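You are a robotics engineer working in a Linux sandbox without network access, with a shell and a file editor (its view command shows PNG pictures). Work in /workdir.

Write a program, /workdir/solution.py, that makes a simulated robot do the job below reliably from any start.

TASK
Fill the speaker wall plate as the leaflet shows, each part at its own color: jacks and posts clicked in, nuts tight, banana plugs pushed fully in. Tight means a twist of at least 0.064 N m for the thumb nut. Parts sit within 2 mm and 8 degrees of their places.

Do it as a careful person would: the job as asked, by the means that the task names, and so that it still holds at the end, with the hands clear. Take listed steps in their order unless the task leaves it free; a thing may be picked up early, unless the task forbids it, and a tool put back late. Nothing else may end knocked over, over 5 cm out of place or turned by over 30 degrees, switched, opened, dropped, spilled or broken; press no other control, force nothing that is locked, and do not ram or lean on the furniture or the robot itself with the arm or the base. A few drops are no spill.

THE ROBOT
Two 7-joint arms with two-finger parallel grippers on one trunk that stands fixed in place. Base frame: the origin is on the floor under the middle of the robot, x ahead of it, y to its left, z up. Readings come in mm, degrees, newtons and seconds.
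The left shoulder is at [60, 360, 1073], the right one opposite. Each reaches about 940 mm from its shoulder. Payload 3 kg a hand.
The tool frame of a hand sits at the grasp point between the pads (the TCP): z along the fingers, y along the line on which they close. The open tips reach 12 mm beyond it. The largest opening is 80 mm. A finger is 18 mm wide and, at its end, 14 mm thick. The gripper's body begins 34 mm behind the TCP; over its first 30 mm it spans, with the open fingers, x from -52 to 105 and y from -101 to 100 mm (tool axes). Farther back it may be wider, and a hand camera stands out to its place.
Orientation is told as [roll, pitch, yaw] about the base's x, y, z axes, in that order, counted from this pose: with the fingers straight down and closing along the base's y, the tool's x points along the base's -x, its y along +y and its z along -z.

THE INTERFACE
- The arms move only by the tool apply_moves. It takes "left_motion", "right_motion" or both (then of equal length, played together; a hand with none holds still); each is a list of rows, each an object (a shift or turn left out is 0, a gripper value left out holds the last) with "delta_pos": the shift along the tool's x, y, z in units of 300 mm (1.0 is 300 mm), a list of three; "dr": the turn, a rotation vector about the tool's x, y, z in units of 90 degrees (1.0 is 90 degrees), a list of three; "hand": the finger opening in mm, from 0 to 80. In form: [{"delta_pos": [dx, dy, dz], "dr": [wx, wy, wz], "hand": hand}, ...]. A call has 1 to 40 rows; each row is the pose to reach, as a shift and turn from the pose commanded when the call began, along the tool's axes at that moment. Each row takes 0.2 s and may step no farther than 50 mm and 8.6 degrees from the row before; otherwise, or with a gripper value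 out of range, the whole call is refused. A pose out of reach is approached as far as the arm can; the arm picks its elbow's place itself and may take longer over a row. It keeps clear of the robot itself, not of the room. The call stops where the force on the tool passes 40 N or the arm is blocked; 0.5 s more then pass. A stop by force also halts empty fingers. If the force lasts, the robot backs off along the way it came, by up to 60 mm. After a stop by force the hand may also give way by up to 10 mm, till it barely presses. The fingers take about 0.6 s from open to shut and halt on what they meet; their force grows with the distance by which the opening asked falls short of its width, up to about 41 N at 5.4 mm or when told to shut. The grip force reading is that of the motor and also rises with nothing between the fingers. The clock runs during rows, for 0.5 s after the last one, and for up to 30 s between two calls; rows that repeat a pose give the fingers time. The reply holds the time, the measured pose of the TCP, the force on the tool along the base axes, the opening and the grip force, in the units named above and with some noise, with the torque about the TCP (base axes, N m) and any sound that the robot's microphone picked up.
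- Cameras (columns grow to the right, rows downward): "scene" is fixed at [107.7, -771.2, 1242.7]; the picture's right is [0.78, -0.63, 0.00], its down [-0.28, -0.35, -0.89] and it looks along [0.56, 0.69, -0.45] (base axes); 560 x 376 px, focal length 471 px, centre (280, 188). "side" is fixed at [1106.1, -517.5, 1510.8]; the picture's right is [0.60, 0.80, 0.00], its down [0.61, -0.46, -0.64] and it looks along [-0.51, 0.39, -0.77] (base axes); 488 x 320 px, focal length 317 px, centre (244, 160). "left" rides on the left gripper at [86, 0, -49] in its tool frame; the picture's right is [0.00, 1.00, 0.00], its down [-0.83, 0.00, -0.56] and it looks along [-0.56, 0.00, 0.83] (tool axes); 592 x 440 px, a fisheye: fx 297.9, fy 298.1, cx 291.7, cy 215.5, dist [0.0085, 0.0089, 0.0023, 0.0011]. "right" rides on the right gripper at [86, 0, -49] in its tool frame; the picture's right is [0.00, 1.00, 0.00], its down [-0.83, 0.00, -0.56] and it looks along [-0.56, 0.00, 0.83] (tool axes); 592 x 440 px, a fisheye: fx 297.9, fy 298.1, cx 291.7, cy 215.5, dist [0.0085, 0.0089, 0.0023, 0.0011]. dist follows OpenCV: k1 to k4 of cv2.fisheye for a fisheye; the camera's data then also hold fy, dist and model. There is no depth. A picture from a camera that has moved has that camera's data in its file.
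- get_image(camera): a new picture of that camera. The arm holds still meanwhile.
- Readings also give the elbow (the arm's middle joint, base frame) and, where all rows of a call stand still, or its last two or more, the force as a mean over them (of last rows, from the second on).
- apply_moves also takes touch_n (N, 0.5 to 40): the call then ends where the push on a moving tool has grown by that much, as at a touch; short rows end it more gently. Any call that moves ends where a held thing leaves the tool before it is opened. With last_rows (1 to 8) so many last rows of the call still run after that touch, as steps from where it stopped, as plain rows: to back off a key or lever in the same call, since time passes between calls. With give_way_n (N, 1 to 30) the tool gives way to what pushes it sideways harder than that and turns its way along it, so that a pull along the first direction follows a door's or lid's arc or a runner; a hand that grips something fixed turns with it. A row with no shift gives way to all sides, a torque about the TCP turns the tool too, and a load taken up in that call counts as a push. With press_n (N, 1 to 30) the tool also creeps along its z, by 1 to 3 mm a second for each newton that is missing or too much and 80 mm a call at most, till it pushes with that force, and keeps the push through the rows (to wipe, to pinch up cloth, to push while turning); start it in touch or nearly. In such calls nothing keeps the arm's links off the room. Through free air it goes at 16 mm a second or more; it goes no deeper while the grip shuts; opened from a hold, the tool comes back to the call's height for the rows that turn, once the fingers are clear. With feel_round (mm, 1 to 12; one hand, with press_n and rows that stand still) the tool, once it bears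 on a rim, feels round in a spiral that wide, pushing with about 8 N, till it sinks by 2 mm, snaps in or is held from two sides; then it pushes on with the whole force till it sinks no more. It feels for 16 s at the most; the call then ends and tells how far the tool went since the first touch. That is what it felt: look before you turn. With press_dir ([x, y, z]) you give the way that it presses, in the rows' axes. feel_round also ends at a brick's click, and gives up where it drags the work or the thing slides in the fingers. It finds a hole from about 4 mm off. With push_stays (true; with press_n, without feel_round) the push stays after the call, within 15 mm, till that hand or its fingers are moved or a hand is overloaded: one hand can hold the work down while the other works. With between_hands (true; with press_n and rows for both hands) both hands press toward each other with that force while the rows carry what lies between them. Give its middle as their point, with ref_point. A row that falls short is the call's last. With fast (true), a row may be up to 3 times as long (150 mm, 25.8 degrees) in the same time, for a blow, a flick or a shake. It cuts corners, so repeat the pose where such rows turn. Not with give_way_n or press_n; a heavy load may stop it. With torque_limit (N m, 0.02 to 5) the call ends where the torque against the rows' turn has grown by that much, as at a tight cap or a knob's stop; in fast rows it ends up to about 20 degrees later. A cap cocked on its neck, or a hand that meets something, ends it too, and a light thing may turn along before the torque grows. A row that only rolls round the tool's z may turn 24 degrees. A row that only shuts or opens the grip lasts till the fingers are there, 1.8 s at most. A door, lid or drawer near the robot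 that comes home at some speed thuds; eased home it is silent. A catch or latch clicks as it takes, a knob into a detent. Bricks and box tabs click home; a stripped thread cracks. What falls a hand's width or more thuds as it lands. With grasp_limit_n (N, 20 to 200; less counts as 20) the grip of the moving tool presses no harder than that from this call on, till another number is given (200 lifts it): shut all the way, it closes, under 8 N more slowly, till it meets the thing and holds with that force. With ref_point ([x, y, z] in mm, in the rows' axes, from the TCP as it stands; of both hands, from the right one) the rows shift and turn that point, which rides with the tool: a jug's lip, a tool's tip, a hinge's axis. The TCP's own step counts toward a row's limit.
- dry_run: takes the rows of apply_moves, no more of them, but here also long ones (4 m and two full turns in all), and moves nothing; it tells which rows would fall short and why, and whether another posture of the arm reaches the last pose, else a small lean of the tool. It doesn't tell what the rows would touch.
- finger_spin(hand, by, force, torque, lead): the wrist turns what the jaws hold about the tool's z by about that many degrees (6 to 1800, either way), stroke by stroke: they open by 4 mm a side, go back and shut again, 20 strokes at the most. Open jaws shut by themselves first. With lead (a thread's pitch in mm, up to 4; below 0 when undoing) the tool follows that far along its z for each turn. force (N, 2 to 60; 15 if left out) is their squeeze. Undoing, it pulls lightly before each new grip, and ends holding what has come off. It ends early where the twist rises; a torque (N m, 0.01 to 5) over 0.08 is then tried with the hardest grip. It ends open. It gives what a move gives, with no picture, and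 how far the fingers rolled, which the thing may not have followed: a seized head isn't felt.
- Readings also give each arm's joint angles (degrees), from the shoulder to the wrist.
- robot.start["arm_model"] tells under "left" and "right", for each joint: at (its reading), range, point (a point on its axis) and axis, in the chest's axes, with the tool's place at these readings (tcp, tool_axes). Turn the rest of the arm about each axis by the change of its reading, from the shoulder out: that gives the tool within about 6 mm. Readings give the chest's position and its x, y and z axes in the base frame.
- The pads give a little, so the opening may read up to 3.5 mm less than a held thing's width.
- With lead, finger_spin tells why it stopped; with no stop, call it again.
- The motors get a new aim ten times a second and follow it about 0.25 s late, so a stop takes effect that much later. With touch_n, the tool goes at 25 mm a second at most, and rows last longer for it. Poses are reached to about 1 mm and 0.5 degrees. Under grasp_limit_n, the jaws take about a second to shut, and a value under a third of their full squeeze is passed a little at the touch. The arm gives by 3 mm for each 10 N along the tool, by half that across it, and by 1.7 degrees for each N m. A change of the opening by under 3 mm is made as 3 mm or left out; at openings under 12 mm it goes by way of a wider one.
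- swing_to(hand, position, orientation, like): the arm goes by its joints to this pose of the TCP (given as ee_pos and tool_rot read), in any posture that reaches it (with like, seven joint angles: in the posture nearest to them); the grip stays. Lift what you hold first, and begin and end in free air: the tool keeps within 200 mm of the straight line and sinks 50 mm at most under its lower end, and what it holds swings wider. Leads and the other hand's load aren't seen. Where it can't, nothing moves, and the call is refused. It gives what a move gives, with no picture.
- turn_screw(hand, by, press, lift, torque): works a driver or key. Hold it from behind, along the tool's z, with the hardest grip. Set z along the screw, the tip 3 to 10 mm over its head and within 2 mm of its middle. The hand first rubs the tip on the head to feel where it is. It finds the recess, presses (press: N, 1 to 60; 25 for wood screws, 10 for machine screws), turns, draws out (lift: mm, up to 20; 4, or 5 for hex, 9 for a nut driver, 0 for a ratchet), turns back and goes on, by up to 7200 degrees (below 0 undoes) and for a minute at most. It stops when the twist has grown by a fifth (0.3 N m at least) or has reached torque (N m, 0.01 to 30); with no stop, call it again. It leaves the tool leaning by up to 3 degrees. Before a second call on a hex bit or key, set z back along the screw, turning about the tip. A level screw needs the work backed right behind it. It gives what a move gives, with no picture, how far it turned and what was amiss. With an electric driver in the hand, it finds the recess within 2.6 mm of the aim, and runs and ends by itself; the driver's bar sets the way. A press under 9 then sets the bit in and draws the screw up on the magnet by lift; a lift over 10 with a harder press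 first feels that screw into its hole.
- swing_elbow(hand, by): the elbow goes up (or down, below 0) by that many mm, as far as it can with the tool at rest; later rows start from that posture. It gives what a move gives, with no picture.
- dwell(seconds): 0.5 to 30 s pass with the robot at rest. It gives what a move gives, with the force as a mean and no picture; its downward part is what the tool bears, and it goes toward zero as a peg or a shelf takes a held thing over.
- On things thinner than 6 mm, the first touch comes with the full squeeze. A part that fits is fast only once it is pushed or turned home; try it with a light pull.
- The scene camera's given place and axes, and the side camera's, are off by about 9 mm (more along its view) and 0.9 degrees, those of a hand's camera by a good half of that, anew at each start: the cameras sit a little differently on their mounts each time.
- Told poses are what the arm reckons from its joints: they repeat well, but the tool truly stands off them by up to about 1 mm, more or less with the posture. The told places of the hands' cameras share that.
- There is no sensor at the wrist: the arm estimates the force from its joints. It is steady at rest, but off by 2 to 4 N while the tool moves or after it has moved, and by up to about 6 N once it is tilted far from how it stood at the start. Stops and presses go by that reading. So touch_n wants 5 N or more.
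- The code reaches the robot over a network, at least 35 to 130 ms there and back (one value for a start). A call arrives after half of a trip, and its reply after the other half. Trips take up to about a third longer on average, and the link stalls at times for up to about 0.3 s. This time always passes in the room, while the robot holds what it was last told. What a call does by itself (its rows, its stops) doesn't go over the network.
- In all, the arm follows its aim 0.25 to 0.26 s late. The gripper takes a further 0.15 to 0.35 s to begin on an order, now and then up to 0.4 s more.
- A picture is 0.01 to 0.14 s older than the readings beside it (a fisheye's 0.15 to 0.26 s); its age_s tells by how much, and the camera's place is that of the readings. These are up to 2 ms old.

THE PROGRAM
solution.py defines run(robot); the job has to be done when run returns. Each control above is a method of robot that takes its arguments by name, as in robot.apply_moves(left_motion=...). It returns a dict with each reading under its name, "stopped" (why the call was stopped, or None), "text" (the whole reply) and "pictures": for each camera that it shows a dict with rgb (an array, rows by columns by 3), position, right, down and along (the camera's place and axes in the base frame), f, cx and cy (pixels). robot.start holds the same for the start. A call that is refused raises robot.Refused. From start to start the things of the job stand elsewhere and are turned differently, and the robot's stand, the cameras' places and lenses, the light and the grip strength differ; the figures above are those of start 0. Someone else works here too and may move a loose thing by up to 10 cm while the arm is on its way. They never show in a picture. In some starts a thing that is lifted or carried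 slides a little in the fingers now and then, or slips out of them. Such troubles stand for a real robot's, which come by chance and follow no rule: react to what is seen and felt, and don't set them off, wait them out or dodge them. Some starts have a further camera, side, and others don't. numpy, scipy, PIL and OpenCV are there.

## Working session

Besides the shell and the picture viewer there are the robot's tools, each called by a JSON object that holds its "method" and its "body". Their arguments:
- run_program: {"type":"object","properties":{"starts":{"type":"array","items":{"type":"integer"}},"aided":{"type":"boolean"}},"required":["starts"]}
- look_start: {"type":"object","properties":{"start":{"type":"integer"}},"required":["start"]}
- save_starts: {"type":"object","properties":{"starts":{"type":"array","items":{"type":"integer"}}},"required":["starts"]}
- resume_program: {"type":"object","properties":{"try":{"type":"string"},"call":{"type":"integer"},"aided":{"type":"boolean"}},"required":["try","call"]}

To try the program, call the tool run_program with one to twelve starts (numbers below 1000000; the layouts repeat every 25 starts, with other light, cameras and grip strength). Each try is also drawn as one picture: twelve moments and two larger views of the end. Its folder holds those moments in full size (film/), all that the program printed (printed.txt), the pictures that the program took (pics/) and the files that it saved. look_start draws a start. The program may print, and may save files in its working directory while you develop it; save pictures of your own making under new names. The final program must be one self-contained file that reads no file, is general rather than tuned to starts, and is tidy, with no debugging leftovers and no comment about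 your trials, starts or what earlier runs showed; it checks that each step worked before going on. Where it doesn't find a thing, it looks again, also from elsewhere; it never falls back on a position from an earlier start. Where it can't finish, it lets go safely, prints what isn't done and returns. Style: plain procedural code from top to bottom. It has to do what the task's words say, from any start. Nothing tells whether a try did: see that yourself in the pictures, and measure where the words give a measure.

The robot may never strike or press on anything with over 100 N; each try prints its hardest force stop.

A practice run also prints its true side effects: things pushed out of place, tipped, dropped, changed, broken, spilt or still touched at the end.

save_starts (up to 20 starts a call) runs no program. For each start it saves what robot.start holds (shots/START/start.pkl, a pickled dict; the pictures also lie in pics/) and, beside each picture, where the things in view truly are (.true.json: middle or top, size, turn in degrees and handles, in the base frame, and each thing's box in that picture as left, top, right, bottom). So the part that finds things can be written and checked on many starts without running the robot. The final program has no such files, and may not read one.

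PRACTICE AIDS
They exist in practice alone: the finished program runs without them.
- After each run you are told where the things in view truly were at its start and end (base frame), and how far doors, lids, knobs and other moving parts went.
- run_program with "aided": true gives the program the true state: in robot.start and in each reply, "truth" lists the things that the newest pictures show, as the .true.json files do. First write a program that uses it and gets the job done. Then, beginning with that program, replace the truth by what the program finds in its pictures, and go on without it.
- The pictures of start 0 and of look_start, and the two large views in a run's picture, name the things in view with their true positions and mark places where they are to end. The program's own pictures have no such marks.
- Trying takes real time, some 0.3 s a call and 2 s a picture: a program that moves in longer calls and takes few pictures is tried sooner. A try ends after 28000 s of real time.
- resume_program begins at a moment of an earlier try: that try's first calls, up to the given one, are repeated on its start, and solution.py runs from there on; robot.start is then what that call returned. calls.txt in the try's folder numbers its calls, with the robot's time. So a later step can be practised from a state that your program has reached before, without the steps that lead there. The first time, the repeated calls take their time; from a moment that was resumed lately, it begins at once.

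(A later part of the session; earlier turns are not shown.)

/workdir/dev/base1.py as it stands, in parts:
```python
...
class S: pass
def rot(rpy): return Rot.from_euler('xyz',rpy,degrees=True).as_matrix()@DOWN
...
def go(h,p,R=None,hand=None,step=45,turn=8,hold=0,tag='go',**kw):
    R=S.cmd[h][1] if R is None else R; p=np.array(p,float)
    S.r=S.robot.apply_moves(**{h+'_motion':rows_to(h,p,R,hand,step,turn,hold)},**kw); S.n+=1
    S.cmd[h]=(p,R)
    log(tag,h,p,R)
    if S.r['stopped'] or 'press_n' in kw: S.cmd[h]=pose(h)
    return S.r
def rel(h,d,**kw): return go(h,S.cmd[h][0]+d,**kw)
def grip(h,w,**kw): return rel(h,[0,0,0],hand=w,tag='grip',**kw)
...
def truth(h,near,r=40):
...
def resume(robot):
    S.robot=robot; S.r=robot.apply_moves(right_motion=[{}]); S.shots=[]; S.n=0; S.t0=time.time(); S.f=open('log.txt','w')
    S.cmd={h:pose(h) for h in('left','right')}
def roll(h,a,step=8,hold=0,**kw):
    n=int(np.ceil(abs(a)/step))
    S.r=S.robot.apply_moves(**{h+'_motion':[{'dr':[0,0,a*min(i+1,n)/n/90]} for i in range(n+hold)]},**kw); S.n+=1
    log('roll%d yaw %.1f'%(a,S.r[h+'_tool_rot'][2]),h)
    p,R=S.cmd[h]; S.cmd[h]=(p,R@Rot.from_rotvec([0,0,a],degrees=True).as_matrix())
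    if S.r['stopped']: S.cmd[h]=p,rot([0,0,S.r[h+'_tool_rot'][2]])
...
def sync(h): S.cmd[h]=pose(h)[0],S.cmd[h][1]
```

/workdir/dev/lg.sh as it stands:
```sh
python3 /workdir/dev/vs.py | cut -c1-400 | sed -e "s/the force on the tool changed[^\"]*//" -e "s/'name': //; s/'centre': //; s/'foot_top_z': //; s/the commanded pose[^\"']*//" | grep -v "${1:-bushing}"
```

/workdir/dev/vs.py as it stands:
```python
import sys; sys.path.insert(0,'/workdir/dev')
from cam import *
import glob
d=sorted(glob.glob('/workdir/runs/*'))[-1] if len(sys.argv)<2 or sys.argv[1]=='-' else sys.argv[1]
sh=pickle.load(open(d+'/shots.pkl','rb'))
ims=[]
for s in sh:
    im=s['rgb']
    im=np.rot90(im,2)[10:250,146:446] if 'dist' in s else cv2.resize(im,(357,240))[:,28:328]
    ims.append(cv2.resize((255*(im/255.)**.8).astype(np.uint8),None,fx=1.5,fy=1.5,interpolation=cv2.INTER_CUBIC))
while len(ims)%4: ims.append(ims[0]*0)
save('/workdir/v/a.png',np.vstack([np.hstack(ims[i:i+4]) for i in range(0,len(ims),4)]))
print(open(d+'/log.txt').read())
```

```bash
cd /workdir; bash dev/lg.sh xxx
```

```text
1 go r [ 709.8 -242.5  822.5] err [ 0.  -0.3 -0.5] [ 0.   0.1 -0.2] F [0.8, -0.8, -0.4] Tz 0.04 o 25.2 0.1 t 277.4 rt 2 
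2 grip r [ 709.9 -242.6  822.5] err [ 0.1 -0.4 -0.5] [ 0.   0.1 -0.2] F [0.7, -0.2, -0.3] Tz 0.05 o 17.4 18.9 t 278.7 rt 4 
3 grip r [ 709.9 -242.6  822.5] err [ 0.1 -0.4 -0.5] [ 0.   0.1 -0.1] F [1.1, -0.2, 0.2] Tz 0.05 o 17.0 38.9 t 280.0 rt 5 
   T {'insulating bushing', [710.0, -242.0, 786.0], 'yaw': 100.0, 'tilt': 0, [778.0, 793.0]}
   T {'thumb nut', [711.0, -242.0, 811.0], 'yaw': -110.0, 'tilt': 0, [802.0, 819.0]}
   T {'binding post', [711.0, -242.0, 794.0], 'yaw': -30.0, 'tilt': 0, [771.0, 816.0]}
5 go r [ 709.5 -242.7  828.5] err [-0.3 -0.5 -0.5] [ 0.   0.1 -0.2] F [-0.2, -0.4, 0.6] Tz -0.01 o 17.0 38.9 t 281.2 rt 9 
6 go r [ 709.3 -242.6  825.4] err [-0.5 -0.4 -0.6] [ 0.   0.2 -0.1] F [0.6, -0.7, 1.3] Tz -0.04 o 17.0 39.3 t 282.1 rt 11 
7 go r [ 709.3 -242.4  823.7] err [-0.5 -0.2 -0.3] [ 0.   0.1 -0.2] F [0.2, -0.3, 1.6] Tz -0.04 o 17.0 39.2 t 283.1 rt 12 
8 go r [ 709.5 -242.4  823.7] err [-0.3 -0.2  0.7] [ 0.   0.2 -0.1] F [-2.1, 0.3, 3.3] Tz -0.03 o 17.0 39.0 t 284.0 rt 14 
9 go r [ 709.4 -242.4  823.7] err [-0.4 -0.2  1.7] [ 0.   0.1 -0.2] F [-1.2, 0.1, 4.8] Tz -0.04 o 17.0 39.2 t 285.0 rt 15 
10 go r [ 709.5 -242.3  823.6] err [-0.3 -0.1  2.6] [ 0.   0.1 -0.2] F [-1.7, -0.3, 6.6] Tz -0.04 o 17.0 39.2 t 285.9 rt 16 
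11 go r [ 709.5 -242.3  823.6] err [-0.3 -0.1  3.6] [ 0.   0.1 -0.2] F [-2.6, -0.6, 8.3] Tz -0.04 o 17.0 39.2 t 286.9 rt 18 
12 go r [ 709.6 -242.3  823.5] err [-0.2 -0.1  4.5] [ 0.   0.1 -0.2] F [-3.5, -0.7, 10.4] Tz -0.04 o 17.0 39.1 t 287.8 rt 19 
13 go r [ 709.8 -242.2  823.5] err [0.  0.  5.5] [ 0.   0.1 -0.2] F [-3.9, -0.8, 12.1] Tz -0.04 o 17.0 38.9 t 288.7 rt 22 
   T {'insulating bushing', [710.0, -242.0, 786.0], 'yaw': 99.0, 'tilt': 0, [778.0, 793.0]}
   T {'thumb nut', [711.0, -242.0, 812.0], 'yaw': -111.0, 'tilt': 1, [803.0, 820.0]}
   T {'binding post', [711.0, -242.0, 795.0], 'yaw': -30.0, 'tilt': 1, [772.0, 817.0]}
15 go r [ 709.2 -242.7  828.5] err [ 0.1 -0.5 -0.5] [ 0.   0.1 -0.2] F [0.2, -1.1, -0.5] Tz -0.08 o 17.0 38.6 t 290.3 rt 26 
16 go r [ 709.2 -242.6  825.6] err [ 0.1 -0.4 -0.4] [ 0.   0.1 -0.2] F [-0.3, -0.4, -0.2] Tz -0.01 o 17.0 38.8 t 291.3 rt 28 
17 go r [ 709.1 -242.6  824. ] err [ 0.  -0.4  0. ] [ 0.   0.1 -0.2] F [-0.1, -0.9, 0.6] Tz -0.03 o 17.0 39.4 t 292.2 rt 30 
18 go r [ 709.2 -242.6  823.9] err [ 0.1 -0.4  0.9] [ 0.   0.1 -0.2] F [-0.3, -1.0, 2.4] Tz -0.03 o 17.0 39.3 t 293.2 rt 32 
19 go r [ 709.3 -242.6  823.8] err [ 0.2 -0.4  1.8] [ 0.   0.1 -0.2] F [-0.7, -1.0, 4.2] Tz -0.02 o 17.0 38.9 t 294.1 rt 34 
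20 go r [ 709.5 -242.5  823.8] err [ 0.4 -0.3  2.8] [ 0.   0.1 -0.2] F [-1.7, -1.1, 6.0] Tz -0.03 o 17.0 38.8 t 295.1 rt 35 
21 go r [ 709.6 -242.4  823.7] err [ 0.5 -0.2  3.7] [ 0.   0.1 -0.2] F [-2.8, -1.4, 7.8] Tz -0.03 o 17.0 39.2 t 296.0 rt 37 
22 go r [ 709.5 -242.5  823.7] err [ 0.4 -0.3  4.7] [ 0.   0.  -0.1] F [-2.2, -0.1, 9.4] Tz -0.03 o 17.0 38.8 t 296.9 rt 39 
23 go r [ 709.6 -242.5  823.6] err [ 0.5 -0.3  5.6] [ 0.   0.  -0.1] F [-2.8, -0.4, 11.3] Tz -0.03 o 17.0 39.2 t 297.9 rt 41 
   T {'insulating bushing', [710.0, -242.0, 786.0], 'yaw': 99.0, 'tilt': 0, [778.0, 793.0]}
   T {'thumb nut', [711.0, -242.0, 812.0], 'yaw': -111.0, 'tilt': 1, [803.0, 820.0]}
   T {'binding post', [711.0, -242.0, 795.0], 'yaw': -30.0, 'tilt': 1, [772.0, 817.0]}
25 go r [ 709.2 -242.9  834.5] err [-0.3 -0.7 -0.5] [ 0.   0.1 -0.2] F [-0.2, 0.6, 0.0] Tz 0.0 o 17.0 39.2 t 299.9 rt 47 
26 go r [ 709.2 -243.   825.9] err [-0.3 -0.8 -0.1] [ 0.   0.1 -0.1] F [0.1, 0.1, -0.3] Tz -0.04 o 17.0 38.9 t 301.2 rt 49 
27 go r [ 709.2 -242.8  823.9] err [-0.3 -0.6 -0.1] [ 0.   0.1 -0.2] F [1.0, 0.0, 0.6] Tz -0.06 o 17.0 38.8 t 302.2 rt 51 
28 go r [ 709.3 -242.7  823.8] err [-0.2 -0.5  0.8] [ 0.   0.1 -0.2] F [1.0, 0.3, 2.8] Tz -0.06 o 17.0 39.1 t 303.1 rt 53 
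29 go r [ 709.4 -242.7  823.7] err [-0.1 -0.5  1.7] [ 0.   0.1 -0.2] F [0.2, -0.2, 4.9] Tz -0.06 o 17.0 39.8 t 304.1 rt 55 
30 go r [ 709.6 -242.6  823.7] err [ 0.1 -0.4  2.7] [ 0.   0.1 -0.2] F [-0.7, -0.2, 6.5] Tz -0.06 o 17.0 38.4 t 305.0 rt 57 
31 go r [ 709.7 -242.4  823.6] err [ 0.2 -0.2  3.6] [ 0.   0.1 -0.2] F [-1.5, -0.6, 8.7] Tz -0.07 o 17.0 39.3 t 305.9 rt 59 
32 go r [ 709.9 -242.4  823.6] err [ 0.4 -0.2  4.6] [ 0.   0.1 -0.2] F [-2.7, -0.7, 10.9] Tz -0.06 o 17.0 39.3 t 306.9 rt 61 
33 go r [ 710.  -242.3  823.5] err [ 0.5 -0.1  5.5] [ 0.   0.1 -0.2] F [-3.5, -0.9, 12.5] Tz -0.06 o 17.0 39.0 t 307.8 rt 62 
   T {'insulating bushing', [710.0, -242.0, 786.0], 'yaw': 98.0, 'tilt': 0, [778.0, 793.0]}
   T {'thumb nut', [711.0, -242.0, 812.0], 'yaw': -111.0, 'tilt': 1, [803.0, 820.0]}
   T {'binding post', [711.0, -242.0, 795.0], 'yaw': -30.0, 'tilt': 1, [772.0, 817.0]}
35 go r [ 708.9 -242.6  840.1] err [-0.6 -0.4 -0.9] [ 0.   0.1 -0.2] F [1.3, -0.2, -1.0] Tz 0.02 o 17.0 38.8 t 310.2 rt 68 
36 go r [ 709.2 -242.5  825.4] err [-0.3 -0.3 -0.6] [ 0.   0.1 -0.2] F [0.5, 0.2, 0.7] Tz -0.04 o 17.0 39.0 t 312.0 rt 71 
37 go r [ 709.1 -242.6  823.7] err [-0.4 -0.4 -0.3] [ 0.   0.1 -0.2] F [0.5, 0.6, 1.5] Tz -0.1 o 17.0 38.7 t 312.9 rt 73 
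38 go r [ 709.1 -242.6  823.6] err [-0.4 -0.4  0.6] [ 0.   0.1 -0.2] F [0.6, 0.4, 3.4] Tz -0.1 o 17.0 39.7 t 313.9 rt 75 
39 go r [ 709.3 -242.5  823.5] err [-0.2 -0.3  1.5] [ 0.   0.1 -0.2] F [0.0, 0.3, 5.4] Tz -0.1 o 17.0 38.8 t 314.8 rt 76 
40 go r [ 709.5 -242.5  823.5] err [ 0.  -0.3  2.5] [ 0.   0.1 -0.2] F [-1.0, -0.1, 7.3] Tz -0.1 o 17.0 39.4 t 315.7 rt 78 
41 go r [ 709.6 -242.4  823.4] err [ 0.1 -0.2  3.4] [ 0.   0.1 -0.2] F [-2.0, -0.4, 9.0] Tz -0.1 o 17.0 39.1 t 316.7 rt 80 
42 go r [ 710.  -242.5  823.7] err [ 0.5 -0.3  4.7] [ 0.   0.1 -0.2] F [-3.1, -0.5, 11.0] Tz -0.1 o 17.0 39.1 t 317.6 rt 81 
43 go r [ 709.9 -242.5  823.6] err [ 0.4 -0.3  5.6] [ 0.   0.  -0.1] F [-2.6, 0.5, 12.5] Tz -0.1 o 17.0 38.4 t 318.6 rt 83 
   T {'insulating bushing', [710.0, -242.0, 786.0], 'yaw': 97.0, 'tilt': 0, [778.0, 793.0]}
   T {'thumb nut', [711.0, -242.0, 812.0], 'yaw': -111.0, 'tilt': 1, [803.0, 820.0]}
   T {'binding post', [711.0, -242.0, 795.0], 'yaw': -30.0, 'tilt': 1, [772.0, 817.0]}
```

```bash
cd /workdir; tail -1 runs/024_start22/calls.txt; cat > dev/e22.py <<'E'
def run(robot):
    resume(robot)
    L,R='left','right'; D=rot([0,0,0])
    H=np.array([709.8,-242.2,784.5])
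    S.cmd[R]=np.array([709.5,-242.2,818]),D
    go(R,[708.8,H[1],828],step=3,hold=1)
    for z in (824,821,818,817,816,815,814,812,810):
        go(R,[708.8-.2*(824-z),H[1],z],hold=1)
        if z==818: truth(R,H)
        if 'snap' in S.r['text']: break
    truth(R,H)
    go(R,[708.8,H[1],823],step=3,hold=1); grip(R,25); truth(R,H)
E
cat dev/base1.py dev/e22.py > solution.py
```

```text
246 318.6 s get_image
```

{"method": "resume_program", "body": {"try": "024_start22", "call": 246, "aided": true}}

```text
start 22: the program ran to its end; ended at 333 s after 16 calls; force stops 0; side effects: none; picture: runs/025_start22/film.png
truly, at the start (base frame, mm): insulating bushing middle [567.0, -68.0, 747.0], turned -163.0 degrees; banana plug middle [710.0, -463.0, 767.0], turned -90.0 degrees; insulating bushing middle [564.0, 4.0, 747.0], turned 175.0 degrees; banana plug middle [710.0, -371.0, 767.0], turned -90.0 degrees; insulating bushing middle [508.0, 40.0, 747.0], turned 159.0 degrees; banana plug middle [710.0, -509.0, 767.0], turned -90.0 degrees; insulating bushing middle [816.0, 40.0, 747.0], turned -178.0 degrees; banana plug middle [710.0, -417.0, 767.0], turned -90.0 degrees; binding post middle [675.0, 37.0, 762.0], turned -90.0 degrees; thumb nut middle [512.0, -320.0, 748.0], turned 2.0 degrees; binding post middle [675.0, 129.0, 762.0], turned -90.0 degrees; thumb nut middle [594.0, -532.0, 748.0], turned -78.0 degrees; binding post middle [715.0, -21.0, 749.0], turned -123.0 degrees; thumb nut middle [516.0, -240.0, 748.0], turned -178.0 degrees; binding post middle [675.0, 83.0, 762.0], turned -90.0 degrees; thumb nut middle [558.0, -376.0, 748.0], turned 110.0 degrees
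truly, at the end (base frame, mm): insulating bushing middle [709.0, -242.0, 786.0], turned 97.0 degrees; banana plug middle [710.0, -463.0, 767.0], turned -90.0 degrees; insulating bushing middle [564.0, 4.0, 747.0], turned 175.0 degrees; banana plug middle [710.0, -371.0, 767.0], turned -90.0 degrees; insulating bushing middle [508.0, 40.0, 747.0], turned 159.0 degrees; banana plug middle [710.0, -509.0, 767.0], turned -90.0 degrees; insulating bushing middle [816.0, 40.0, 747.0], turned -178.0 degrees; banana plug middle [710.0, -417.0, 767.0], turned -90.0 degrees; binding post middle [675.0, 37.0, 762.0], turned -90.0 degrees; thumb nut middle [512.0, -320.0, 748.0], turned 2.0 degrees; binding post middle [675.0, 129.0, 762.0], turned -90.0 degrees; thumb nut middle [594.0, -532.0, 748.0], turned -78.0 degrees; binding post middle [715.0, -21.0, 749.0], turned -123.0 degrees; thumb nut middle [709.0, -242.0, 811.0], turned -111.0 degrees; binding post middle [709.0, -242.0, 793.0], turned -31.0 degrees; thumb nut middle [558.0, -376.0, 748.0], turned 110.0 degrees
```

```bash
cd /workdir; bash dev/lg.sh xxx
```

```text
1 go r [ 708.9 -242.8  827.4] err [ 0.1 -0.6 -0.6] [ 0.   0.1 -0.1] F [2.2, 0.0, -0.3] Tz -0.09 o 17.0 39.1 t 320.9 rt 3 
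2 go r [ 709.2 -242.5  823.8] err [ 0.4 -0.3 -0.2] [ 0.   0.1 -0.2] F [1.0, -0.4, 1.0] Tz -0.03 o 17.0 39.4 t 321.9 rt 5 
3 go r [ 708.5 -242.3  823.6] err [ 0.3 -0.1  2.6] [-0.  -0.1 -0.1] F [1.8, 0.6, 4.9] Tz 0.01 o 17.0 39.6 t 322.8 rt 6 
4 go r [ 708.5 -242.3  823.5] err [ 0.9 -0.1  5.5] [-0.  -0.2 -0.2] F [0.5, 0.0, 10.4] Tz 0.03 o 17.0 38.9 t 323.7 rt 8 
   T {'insulating bushing', [710.0, -242.0, 786.0], 'yaw': 97.0, 'tilt': 0, [778.0, 793.0]}
   T {'thumb nut', [710.0, -242.0, 812.0], 'yaw': -111.0, 'tilt': 1, [803.0, 820.0]}
   T {'binding post', [710.0, -242.0, 795.0], 'yaw': -30.0, 'tilt': 1, [772.0, 817.0]}
6 go r [ 708.6 -242.3  823.4] err [ 1.2 -0.1  6.4] [-0.  -0.2 -0.2] F [-0.3, -0.5, 12.3] Tz 0.03 o 17.0 38.9 t 324.7 rt 11 
7 go r [ 708.9 -242.2  823.4] err [1.7 0.  7.4] [-0.  -0.2 -0.2] F [-0.8, -0.5, 14.0] Tz 0.03 o 17.0 39.2 t 325.7 rt 13 
8 go r [ 709.1 -242.2  823.1] err [2.1 0.  8.1] [-0.  -0.4 -0.2] F [0.0, -1.1, 15.1] Tz 0.03 o 17.0 39.4 t 326.6 rt 14 
9 go r [ 709.  -242.2  823. ] err [2.2 0.  9. ] [ 0.1 -0.5 -0.1] F [0.7, -0.2, 15.0] Tz 0.04 o 17.0 38.4 t 327.6 rt 16 
10 go r [ 708.8 -242.4  822.3] err [ 2.4 -0.2 10.3] [ 0.1 -0.5 -0.1] F [-1.1, -0.4, 17.5] Tz 0.06 o 17.0 38.7 t 328.5 rt 18 
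11 go r [ 709.  -242.3  822.2] err [ 3.  -0.1 12.2] [ 0.1 -0.5 -0.2] F [-1.7, -0.7, 20.8] Tz 0.05 o 17.0 39.1 t 329.5 rt 19 
   T {'insulating bushing', [710.0, -242.0, 786.0], 'yaw': 97.0, 'tilt': 0, [778.0, 793.0]}
   T {'thumb nut', [710.0, -242.0, 810.0], 'yaw': -111.0, 'tilt': 0, [802.0, 819.0]}
   T {'binding post', [710.0, -242.0, 793.0], 'yaw': -30.0, 'tilt': 0, [771.0, 816.0]}
13 go r [ 708.6 -242.6  822.6] err [-0.2 -0.4 -0.4] [ 0.   0.1 -0.1] F [-0.2, 0.3, 0.2] Tz 0.05 o 17.0 39.0 t 331.2 rt 24 
14 grip r [ 708.6 -242.6  822.6] err [-0.2 -0.4 -0.4] [ 0.   0.1 -0.2] F [-0.4, 0.3, -0.3] Tz 0.05 o 25.2 0.0 t 332.7 rt 26 
   T {'insulating bushing', [709.0, -242.0, 786.0], 'yaw': 97.0, 'tilt': 0, [778.0, 793.0]}
   T {'thumb nut', [709.0, -242.0, 811.0], 'yaw': -111.0, 'tilt': 0, [802.0, 819.0]}
   T {'binding post', [709.0, -242.0, 793.0], 'yaw': -31.0, 'tilt': 0, [771.0, 816.0]}
```

```bash
cd /workdir; for r in 009 010 011 012 013 014 015 016 017 018; do echo "== $r"; head -1 runs/${r}_start22/calls.txt | cut -c1-100; grep -E "heard|binding post" runs/${r}_start22/log.txt | sed -e "s/'name': //; s/'centre': //; s/'foot_top_z': //; s/err \[[^]]*\] \[[^]]*\]//; s/stopped in row[^\"]*//; s/'binding post', //" | cut -c1-130 | uniq | head -24; done
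```

```text
== 009
1 1.9 s apply_moves
   T {[709.0, -241.0, 794.0], 'yaw': -90.0, 'tilt': 1, [771.0, 816.0]}
   T {[711.0, -241.0, 793.0], 'yaw': -90.0, 'tilt': 1, [771.0, 816.0]}
   T {[709.0, -242.0, 800.0], 'yaw': -90.0, 'tilt': 1, [777.0, 822.0]}
   T {[710.0, -241.0, 793.0], 'yaw': -90.0, 'tilt': 0, [771.0, 816.0]}
   T {[711.0, -242.0, 793.0], 'yaw': -90.0, 'tilt': 0, [771.0, 816.0]}
   T {[709.0, -244.0, 793.0], 'yaw': -80.0, 'tilt': 1, [771.0, 816.0]}
   T {[709.0, -243.0, 793.0], 'yaw': 35.0, 'tilt': 0, [771.0, 816.0]}
   T {[710.0, -243.0, 793.0], 'yaw': 42.0, 'tilt': 0, [771.0, 816.0]}
   T {[710.0, -242.0, 793.0], 'yaw': 43.0, 'tilt': 0, [771.0, 816.0]}
   T {[711.0, -242.0, 793.0], 'yaw': 49.0, 'tilt': 0, [771.0, 816.0]}
   T {[709.0, -242.0, 793.0], 'yaw': 59.0, 'tilt': 0, [771.0, 816.0]}
   T {[709.0, -242.0, 793.0], 'yaw': 68.0, 'tilt': 0, [771.0, 816.0]}
   T {[709.0, -242.0, 793.0], 'yaw': 69.0, 'tilt': 0, [771.0, 816.0]}
   T {[710.0, -242.0, 793.0], 'yaw': 69.0, 'tilt': 0, [771.0, 816.0]}
   T {[709.0, -242.0, 793.0], 'yaw': 69.0, 'tilt': 0, [771.0, 816.0]}
== 010
1 1.9 s apply_moves
   T {[710.0, -243.0, 827.0], 'yaw': -90.0, 'tilt': 0, [804.0, 850.0]}
   T {[710.0, -242.0, 795.0], 'yaw': -90.0, 'tilt': 0, [772.0, 817.0]}
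13 touch r [ 710.1 -242.3  815.2]  F [-2.1, 0.2, -2.4] Tz -0.02 o 8.2 38.5 t 47.7 rt 39 ['heard: snap', ""]
   T {[710.0, -242.0, 794.0], 'yaw': -90.0, 'tilt': 0, [771.0, 816.0]}
33 finger_spin r [ 710.3 -242.2  819.8]  F [0.4, 0.3, 0.4] Tz -0.01 o 17.2 19.4 t 84.6 rt 132 ['heard: pop', 'fingers rolled: 252.
   T {[710.0, -242.0, 794.0], 'yaw': -111.0, 'tilt': 0, [771.0, 816.0]}
   T {[710.0, -243.0, 794.0], 'yaw': -151.0, 'tilt': 0, [771.0, 816.0]}
   T {[710.0, -243.0, 794.0], 'yaw': 10.0, 'tilt': 0, [771.0, 816.0]}
   T {[710.0, -243.0, 794.0], 'yaw': -131.0, 'tilt': 1, [771.0, 816.0]}
   T {[710.0, -242.0, 795.0], 'yaw': -133.0, 'tilt': 0, [772.0, 817.0]}
   T {[710.0, -242.0, 795.0], 'yaw': -134.0, 'tilt': 0, [772.0, 817.0]}
   T {[709.0, -242.0, 793.0], 'yaw': -135.0, 'tilt': 0, [771.0, 816.0]}
   T {[709.0, -243.0, 793.0], 'yaw': -135.0, 'tilt': 0, [771.0, 816.0]}
== 011
1 1.9 s apply_moves
   T {[710.0, -242.0, 794.0], 'yaw': -90.0, 'tilt': 0, [771.0, 816.0]}
40 roll40 yaw 116.3 r [ 709.2 -241.9  819.7]  F [-0.3, 0.5, -0.7] Tz -0.01 o 17.4 18.3 t 108.6 rt 102 ['heard: pop', '
   T {[710.0, -242.0, 795.0], 'yaw': -97.0, 'tilt': 0, [772.0, 817.0]}
== 012
1 1.9 s apply_moves
   T {[710.0, -242.0, 794.0], 'yaw': -90.0, 'tilt': 0, [771.0, 816.0]}
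32 roll3 yaw 91.9 r [ 709.5 -242.9  819.6]  F [-0.4, -0.1, 0.0] Tz -0.14 o 17.2 17.2 t 324.5 rt 401 ['heard: pop']
   T {[709.0, -243.0, 794.0], 'yaw': -91.0, 'tilt': 0, [771.0, 816.0]}
== 013
1 1.9 s apply_moves
   T {[710.0, -242.0, 794.0], 'yaw': -90.0, 'tilt': 0, [771.0, 816.0]}
25 go r [ 710.  -240.5  820. ]  F [1.7, -2.9, -0.9] Tz -0.05 o 17.0 18.9 t 90.6 rt 50 ['heard: pop']
   T {[710.0, -241.0, 794.0], 'yaw': -90.0, 'tilt': 1, [771.0, 816.0]}
27 grip r [ 709.7 -238.9  820.1]  F [0.5, 0.9, -0.1] Tz -0.01 o 27.1 0.1 t 91.6 rt 54 ['heard: snap']
29 grip r [ 710.1 -242.5  819.9]  F [0.3, 0.5, -0.8] Tz 0.05 o 16.8 39.2 t 93.5 rt 57 ['heard: pop']
== 014
1 1.9 s apply_moves
   T {[710.0, -242.0, 794.0], 'yaw': -90.0, 'tilt': 0, [771.0, 816.0]}
5 finger_spin r [ 709.8 -241.8  819.5]  F [0.4, 0.0, -1.4] Tz 0.04 o 17.0 19.3 t 92.5 rt 47 ['heard: pop', 'fingers rolled: 11.0',
   T {[710.0, -242.0, 794.0], 'yaw': -92.0, 'tilt': 1, [771.0, 816.0]}
heard: pop
== 015
1 1.9 s apply_moves
10 go r [ 710.7 -240.6  819.9]  F [-2.5, -3.9, 9.8] Tz -0.03 o 17.0 17.9 t 79.0 rt 24 ['heard: pop']
   T {[711.0, -241.0, 793.0], 'yaw': -90.0, 'tilt': 0, [771.0, 816.0]}
12 grip r [ 710.7 -241.   819.9]  F [0.7, 0.3, -0.4] Tz -0.08 o 27.1 0.1 t 80.7 rt 29 ['heard: snap']
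   T {[711.0, -241.0, 794.0], 'yaw': -90.0, 'tilt': 0, [771.0, 816.0]}
25 grip r [ 708.6 -242.4  819.7]  F [-0.1, 0.1, -0.5] Tz 0.06 o 17.2 19.7 t 93.8 rt 55 ['heard: pop']
27 grip r [ 708.7 -242.3  819.8]  F [0.5, -0.4, -0.3] Tz -0.05 o 27.3 0.0 t 96.1 rt 59 ['heard: snap']
   T {[710.0, -243.0, 793.0], 'yaw': -120.0, 'tilt': 0, [771.0, 816.0]}
61 go r [ 711.  -242.5  819. ]  F [-3.2, 1.0, -0.1] Tz 0.01 o 17.2 18.6 t 129.0 rt 123 ['heard: pop']
   T {[712.0, -242.0, 794.0], 'yaw': -120.0, 'tilt': 1, [771.0, 816.0]}
   T {[711.0, -242.0, 793.0], 'yaw': -121.0, 'tilt': 0, [771.0, 816.0]}
   T {[711.0, -242.0, 793.0], 'yaw': -120.0, 'tilt': 0, [771.0, 816.0]}
== 016
1 1.9 s apply_moves
7 turn 90 r [ 710.6 -242.4  820. ]  F [0.7, 0.2, -1.6] Tz -0.06 o 17.0 19.0 t 77.9 rt 19 ['heard: pop']
   T {[710.0, -242.0, 794.0], 'yaw': -100.0, 'tilt': 0, [771.0, 816.0]}
9 grip r [ 710.7 -242.5  820.1]  F [0.8, 0.0, -1.5] Tz -0.07 o 25.2 0.0 t 79.1 rt 23 ['heard: snap']
   T {[710.0, -242.0, 794.0], 'yaw': -100.0, 'tilt': 0, [771.0, 816.0]}
== 017
1 1.9 s apply_moves
   T {[710.0, -242.0, 794.0], 'yaw': -90.0, 'tilt': 0, [771.0, 816.0]}
22 go r [ 710.1 -240.   825.5]  F [0.5, -2.7, 0.0] Tz 0.05 o 7.8 29.0 t 75.5 rt 36 ['heard: pop']
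24 grip r [ 709.6 -242.   824.3]  F [0.9, 0.7, -0.5] Tz 0.05 o 24.8 0.0 t 77.3 rt 40 ['heard: snap']
   T {[709.0, -242.0, 793.0], 'yaw': -90.0, 'tilt': 0, [771.0, 816.0]}
50 go r [ 710.3 -240.4  806.8]  F [0.2, -6.3, -0.8] Tz 0.01 o 17.0 19.4 t 101.5 rt 97 ['heard: pop']
52 grip r [ 709.8 -241.4  806.9]  F [1.7, 0.1, -1.5] Tz 0.0 o 25.0 0.1 t 103.6 rt 101 ['heard: snap']
   T {[709.0, -241.0, 794.0], 'yaw': -90.0, 'tilt': 0, [771.0, 816.0]}
== 018
1 1.9 s apply_moves
   T {[710.0, -242.0, 794.0], 'yaw': -90.0, 'tilt': 0, [771.0, 816.0]}
20 swing_to r [ 710.6 -241.6  818.7]  F [-0.2, -0.9, 0.1] Tz -0.07 o 17.0 19.3 t 108.2 rt 77 ['heard: pop']
21 grip r [ 710.6 -241.6  818.7]  F [-0.3, -0.1, 0.3] Tz -0.07 o 25.2 0.0 t 109.7 rt 80 ['heard: snap']
   T {[710.0, -241.0, 793.0], 'yaw': -98.0, 'tilt': 0, [771.0, 816.0]}
25 swing_to r [ 710.  -241.3  819.3]  F [0.7, 0.1, -0.4] Tz -0.08 o 17.2 19.8 t 118.2 rt 103 ['heard: pop']
26 grip r [ 710.  -241.3  819.2]  F [0.7, -0.1, -0.4] Tz -0.08 o 25.2 0.0 t 119.7 rt 105 ['heard: snap']
   T {[710.0, -242.0, 793.0], 'yaw': -117.0, 'tilt': 0, [771.0, 816.0]}
30 swing_to r [ 710.5 -241.5  819.6]  F [0.2, 0.7, 0.3] Tz -0.02 o 17.2 19.3 t 128.4 rt 125 ['heard: pop']
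31 grip r [ 710.5 -241.5  819.6]  F [0.7, 0.1, 0.0] Tz -0.04 o 25.2 0.2 t 129.5 rt 127 ['heard: snap']
   T {[710.0, -241.0, 794.0], 'yaw': -169.0, 'tilt': 0, [771.0, 816.0]}
35 swing_to r [ 710.  -241.   820.2]  F [-0.5, 0.1, -0.4] Tz -0.09 o 17.2 19.5 t 138.2 rt 147 ['heard: pop']
   T {[710.0, -241.0, 793.0], 'yaw': 129.0, 'tilt': 0, [771.0, 816.0]}
   T {[710.0, -241.0, 793.0], 'yaw': 14.0, 'tilt': 0, [771.0, 816.0]}
   T {[709.0, -241.0, 793.0], 'yaw': -104.0, 'tilt': 0, [771.0, 816.0]}
```

```bash
cd /workdir; tail -1 runs/025_start22/calls.txt; grep -n -A12 "^61 go" runs/015_start22/log.txt | grep -v " T " | cut -c1-170; grep -A4 "^35 swing" runs/018_start22/log.txt | grep -v " T "| cut -c1-170; cat > dev/e23.py <<'E'
def run(robot):
    resume(robot)
    L,R='left','right'; D=rot([0,0,0])
    H=np.array([709.6,-242.2,784.5])
    go(R,[H[0],H[1],808],D,hold=1); grip(R,0,grasp_limit_n=20); grip(R,0,grasp_limit_n=200); truth(R,H)
    for lift in (6,32):
        go(R,[H[0],H[1],808+lift],step=3,hold=1)
        go(R,[H[0],H[1],812],step=3,hold=1); truth(R,H)
        go(R,[H[0]-2.5,H[1],795],step=2,touch_n=22); truth(R,H)
        sync(R)
        if 'snap' in S.r['text']: break
    grip(R,25); truth(R,H)
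E
cat dev/base1.py dev/e23.py > solution.py
```

```text
262 332.7 s get_image
81:61 go r [ 711.  -242.5  819. ] err [-1.  -0.3 -1. ] [ 0.   0.3 -0.2] F [-3.2, 1.0, -0.1] Tz 0.01 o 17.2 18.6 t 129.0 rt 123 ['heard: pop']
85-63 grip r [ 711.8 -242.4  819.1] err [-0.2 -0.2 -0.9] [ 0.   0.3 -0.2] F [0.4, 0.8, 0.1] Tz -0.02 o 27.3 0.1 t 130.2 rt 127 
86-64 go r [ 710.2 -242.4  840.7] err [ 0.2 -0.2  0.2] [ 0.   0.2 -0.3] F [-0.4, -0.5, -0.3] Tz -0.01 o 27.3 0.1 t 131.1 rt 128 
87-65 grip r [ 710.  -242.   839.8] err [ 0.   0.2 -0.7] [ 0.   0.2 -0.3] F [-0.1, 0.7, -0.2] Tz 0.06 o 0.8 0.1 t 132.9 rt 129 
91-67 snap r [ 710.3 -241.9  834.3] err [ 0.3  0.3 14.8] [ 0.   0.3 -0.3] F [0.3, 0.1, 0.9] Tz 0.07 o 0.8 0.0 t 135.0 rt 134 ["stopped in row 8 (right hand): the force on
35 swing_to r [ 710.  -241.   820.2]  F [-0.5, 0.1, -0.4] Tz -0.09 o 17.2 19.5 t 138.2 rt 147 ['heard: pop']
     [6.0, 39.0, 4.9, 100.7, -5.4, 40.8, 73.2] [-0.5, -0.3, -59.3]
36 grip r [ 710.  -241.   820.2] err [0. 0. 0.] [0. 0. 0.] F [-0.6, 0.4, -0.4] Tz -0.09 o 25.2 0.1 t 139.3 rt 148 
```

{"method": "resume_program", "body": {"try": "025_start22", "call": 262, "aided": true}}

```text
start 22: the program ran to its end; ended at 344 s after 12 calls; force stops 0; side effects: none; picture: runs/026_start22/film.png
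truly, at the start (base frame, mm): insulating bushing middle [567.0, -68.0, 747.0], turned -163.0 degrees; banana plug middle [710.0, -463.0, 767.0], turned -90.0 degrees; insulating bushing middle [564.0, 4.0, 747.0], turned 175.0 degrees; banana plug middle [710.0, -371.0, 767.0], turned -90.0 degrees; insulating bushing middle [508.0, 40.0, 747.0], turned 159.0 degrees; banana plug middle [710.0, -509.0, 767.0], turned -90.0 degrees; insulating bushing middle [816.0, 40.0, 747.0], turned -178.0 degrees; banana plug middle [710.0, -417.0, 767.0], turned -90.0 degrees; binding post middle [675.0, 37.0, 762.0], turned -90.0 degrees; thumb nut middle [512.0, -320.0, 748.0], turned 2.0 degrees; binding post middle [675.0, 129.0, 762.0], turned -90.0 degrees; thumb nut middle [594.0, -532.0, 748.0], turned -78.0 degrees; binding post middle [715.0, -21.0, 749.0], turned -123.0 degrees; thumb nut middle [516.0, -240.0, 748.0], turned -178.0 degrees; binding post middle [675.0, 83.0, 762.0], turned -90.0 degrees; thumb nut middle [558.0, -376.0, 748.0], turned 110.0 degrees
truly, at the end (base frame, mm): insulating bushing middle [710.0, -242.0, 786.0], turned 97.0 degrees; banana plug middle [710.0, -463.0, 767.0], turned -90.0 degrees; insulating bushing middle [564.0, 4.0, 747.0], turned 175.0 degrees; banana plug middle [710.0, -371.0, 767.0], turned -90.0 degrees; insulating bushing middle [508.0, 40.0, 747.0], turned 159.0 degrees; banana plug middle [710.0, -509.0, 767.0], turned -90.0 degrees; insulating bushing middle [816.0, 40.0, 747.0], turned -178.0 degrees; banana plug middle [710.0, -417.0, 767.0], turned -90.0 degrees; binding post middle [675.0, 37.0, 762.0], turned -90.0 degrees; thumb nut middle [512.0, -320.0, 748.0], turned 2.0 degrees; binding post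 middle [675.0, 129.0, 762.0], turned -90.0 degrees; thumb nut middle [594.0, -532.0, 748.0], turned -78.0 degrees; binding post middle [715.0, -21.0, 749.0], turned -123.0 degrees; thumb nut middle [710.0, -242.0, 811.0], turned -111.0 degrees; binding post middle [710.0, -242.0, 794.0], turned -31.0 degrees; thumb nut middle [558.0, -376.0, 748.0], turned 110.0 degrees
```

```bash
cd /workdir; bash dev/lg.sh xxx
```

```text
1 go r [ 709.6 -242.5  807.8] err [ 0.  -0.3 -0.2] [-0.2 -0.   0.2] F [0.8, 0.0, 1.3] Tz 0.06 o 25.2 0.1 t 334.4 rt 1 
2 grip r [ 709.7 -242.5  807.8] err [ 0.1 -0.3 -0.2] [-0.2 -0.1  0.2] F [0.9, 0.1, 1.2] Tz 0.06 o 17.6 19.5 t 336.0 rt 4 
3 grip r [ 709.7 -242.5  807.8] err [ 0.1 -0.3 -0.2] [-0.2 -0.1  0.1] F [1.0, -0.1, 1.4] Tz 0.06 o 17.2 38.9 t 337.2 rt 8 
   T {'insulating bushing', [710.0, -242.0, 786.0], 'yaw': 97.0, 'tilt': 0, [778.0, 793.0]}
   T {'thumb nut', [709.0, -242.0, 811.0], 'yaw': -111.0, 'tilt': 0, [802.0, 819.0]}
   T {'binding post', [709.0, -242.0, 794.0], 'yaw': -31.0, 'tilt': 0, [771.0, 816.0]}
5 go r [ 709.6 -242.7  813.9] err [ 0.  -0.5 -0.1] [-0.2 -0.   0.2] F [0.9, 0.1, -0.1] Tz 0.05 o 17.2 38.9 t 338.4 rt 12 
6 go r [ 709.7 -242.7  811.7] err [ 0.1 -0.5 -0.3] [-0.2 -0.1  0.1] F [1.0, -0.2, -0.7] Tz 0.05 o 17.2 39.3 t 339.4 rt 14 
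   T {'insulating bushing', [710.0, -242.0, 786.0], 'yaw': 97.0, 'tilt': 0, [778.0, 793.0]}
   T {'thumb nut', [709.0, -242.0, 814.0], 'yaw': -111.0, 'tilt': 0, [806.0, 823.0]}
   T {'binding post', [710.0, -242.0, 797.0], 'yaw': -31.0, 'tilt': 0, [775.0, 820.0]}
8 go r [ 710.2 -242.4  808. ] err [ 3.1 -0.2 13. ] [-0.2 -0.3  0.1] F [2.1, 0.6, 0.5] Tz 0.08 o 17.2 39.0 t 342.0 rt 21 ['heard: snap', "stopped in row 9 (right hand): "]
   T {'insulating bushing', [710.0, -242.0, 786.0], 'yaw': 97.0, 'tilt': 0, [778.0, 793.0]}
   T {'thumb nut', [710.0, -242.0, 811.0], 'yaw': -111.0, 'tilt': 0, [802.0, 819.0]}
   T {'binding post', [710.0, -242.0, 794.0], 'yaw': -31.0, 'tilt': 0, [771.0, 816.0]}
10 grip r [ 709.2 -241.8  808.1] err [-1.   0.6  0.1] [-0.  -0.   0.1] F [1.5, 0.1, -0.4] Tz 0.1 o 25.2 0.0 t 343.5 rt 24 
   T {'insulating bushing', [710.0, -242.0, 786.0], 'yaw': 97.0, 'tilt': 0, [778.0, 793.0]}
   T {'thumb nut', [710.0, -242.0, 811.0], 'yaw': -111.0, 'tilt': 0, [802.0, 819.0]}
   T {'binding post', [710.0, -242.0, 794.0], 'yaw': -31.0, 'tilt': 0, [771.0, 816.0]}
```

```bash
cd /workdir; tail -1 runs/026_start22/calls.txt; cat > dev/e24.py <<'E'
def tz(h,tag):
    r=S.robot.dwell(seconds=1.); print('    ',tag,'Tz',r[h+'_torque'],r[h+'_contact_force'],r[h+'_tool_rot'],'heard' in r['text'],file=S.f,flush=True)
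def run(robot):
    resume(robot)
    L,R='left','right'; D=rot([0,0,0])
    H=np.array([710.0,-242.2,784.5])
    go(R,[H[0],H[1],827],rot([0,0,10]),hold=1)
    for s in range(5):
        grip(R,0,grasp_limit_n=20); tz(R,'shut'); roll(R,15,step=3,hold=1); tz(R,'turned'); grip(R,25); tz(R,'open'); truth(R,H); roll(R,-15,step=15)
    rel(R,[0,0,40])
    G=np.array([710,-417,740.])
    go(R,G+[0,0,110],D,hand=26); go(R,G+[0,0,50],step=20,hold=1); grip(R,0,grasp_limit_n=200); rel(R,[0,0,30],step=10); rel(R,[0,0,70]); go(R,H+[0,0,95],hold=1); truth(R,H)
    go(R,H+[0,0,50],step=2,touch_n=6,tag='touch'); truth(R,H)
    for f in (10,15,20,25):
        sync(R); rel(R,[0,0,-20],step=2,touch_n=f,tag='touch'); truth(R,H)
        if 'heard' in S.r['text']: break
    sync(R); grip(R,26); rel(R,[0,0,40]); truth(R,H)
E
cat dev/base1.py dev/e24.py > solution.py
```

```text
274 343.5 s get_image
```

{"method": "resume_program", "body": {"try": "026_start22", "call": 274, "aided": true}}

```text
start 22: the program ran to its end; ended at 413 s after 59 calls; force stops 0; side effects: none; picture: runs/027_start22/film.png
truly, at the start (base frame, mm): insulating bushing middle [567.0, -68.0, 747.0], turned -163.0 degrees; banana plug middle [710.0, -463.0, 767.0], turned -90.0 degrees; insulating bushing middle [564.0, 4.0, 747.0], turned 175.0 degrees; banana plug middle [710.0, -371.0, 767.0], turned -90.0 degrees; insulating bushing middle [508.0, 40.0, 747.0], turned 159.0 degrees; banana plug middle [710.0, -509.0, 767.0], turned -90.0 degrees; insulating bushing middle [816.0, 40.0, 747.0], turned -178.0 degrees; banana plug middle [710.0, -417.0, 767.0], turned -90.0 degrees; binding post middle [675.0, 37.0, 762.0], turned -90.0 degrees; thumb nut middle [512.0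, -320.0, 748.0], turned 2.0 degrees; binding post middle [675.0, 129.0, 762.0], turned -90.0 degrees; thumb nut middle [594.0, -532.0, 748.0], turned -78.0 degrees; binding post middle [715.0, -21.0, 749.0], turned -123.0 degrees; thumb nut middle [516.0, -240.0, 748.0], turned -178.0 degrees; binding post middle [675.0, 83.0, 762.0], turned -90.0 degrees; thumb nut middle [558.0, -376.0, 748.0], turned 110.0 degrees
truly, at the end (base frame, mm): insulating bushing middle [709.0, -242.0, 786.0], turned 97.0 degrees; banana plug middle [710.0, -463.0, 767.0], turned -90.0 degrees; insulating bushing middle [564.0, 4.0, 747.0], turned 175.0 degrees; banana plug middle [710.0, -371.0, 767.0], turned -90.0 degrees; insulating bushing middle [508.0, 40.0, 747.0], turned 159.0 degrees; banana plug middle [710.0, -509.0, 767.0], turned -90.0 degrees; insulating bushing middle [816.0, 40.0, 747.0], turned -178.0 degrees; banana plug middle [709.0, -242.0, 826.0], turned -90.0 degrees; binding post middle [675.0, 37.0, 762.0], turned -90.0 degrees; thumb nut middle [512.0, -320.0, 748.0], turned 2.0 degrees; binding post middle [675.0, 129.0, 762.0], turned -90.0 degrees; thumb nut middle [594.0, -532.0, 748.0], turned -78.0 degrees; binding post middle [715.0, -21.0, 749.0], turned -123.0 degrees; thumb nut middle [709.0, -242.0, 811.0], turned -119.0 degrees; binding post middle [709.0, -242.0, 793.0], turned -30.0 degrees; thumb nut middle [558.0, -376.0, 748.0], turned 110.0 degrees
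```

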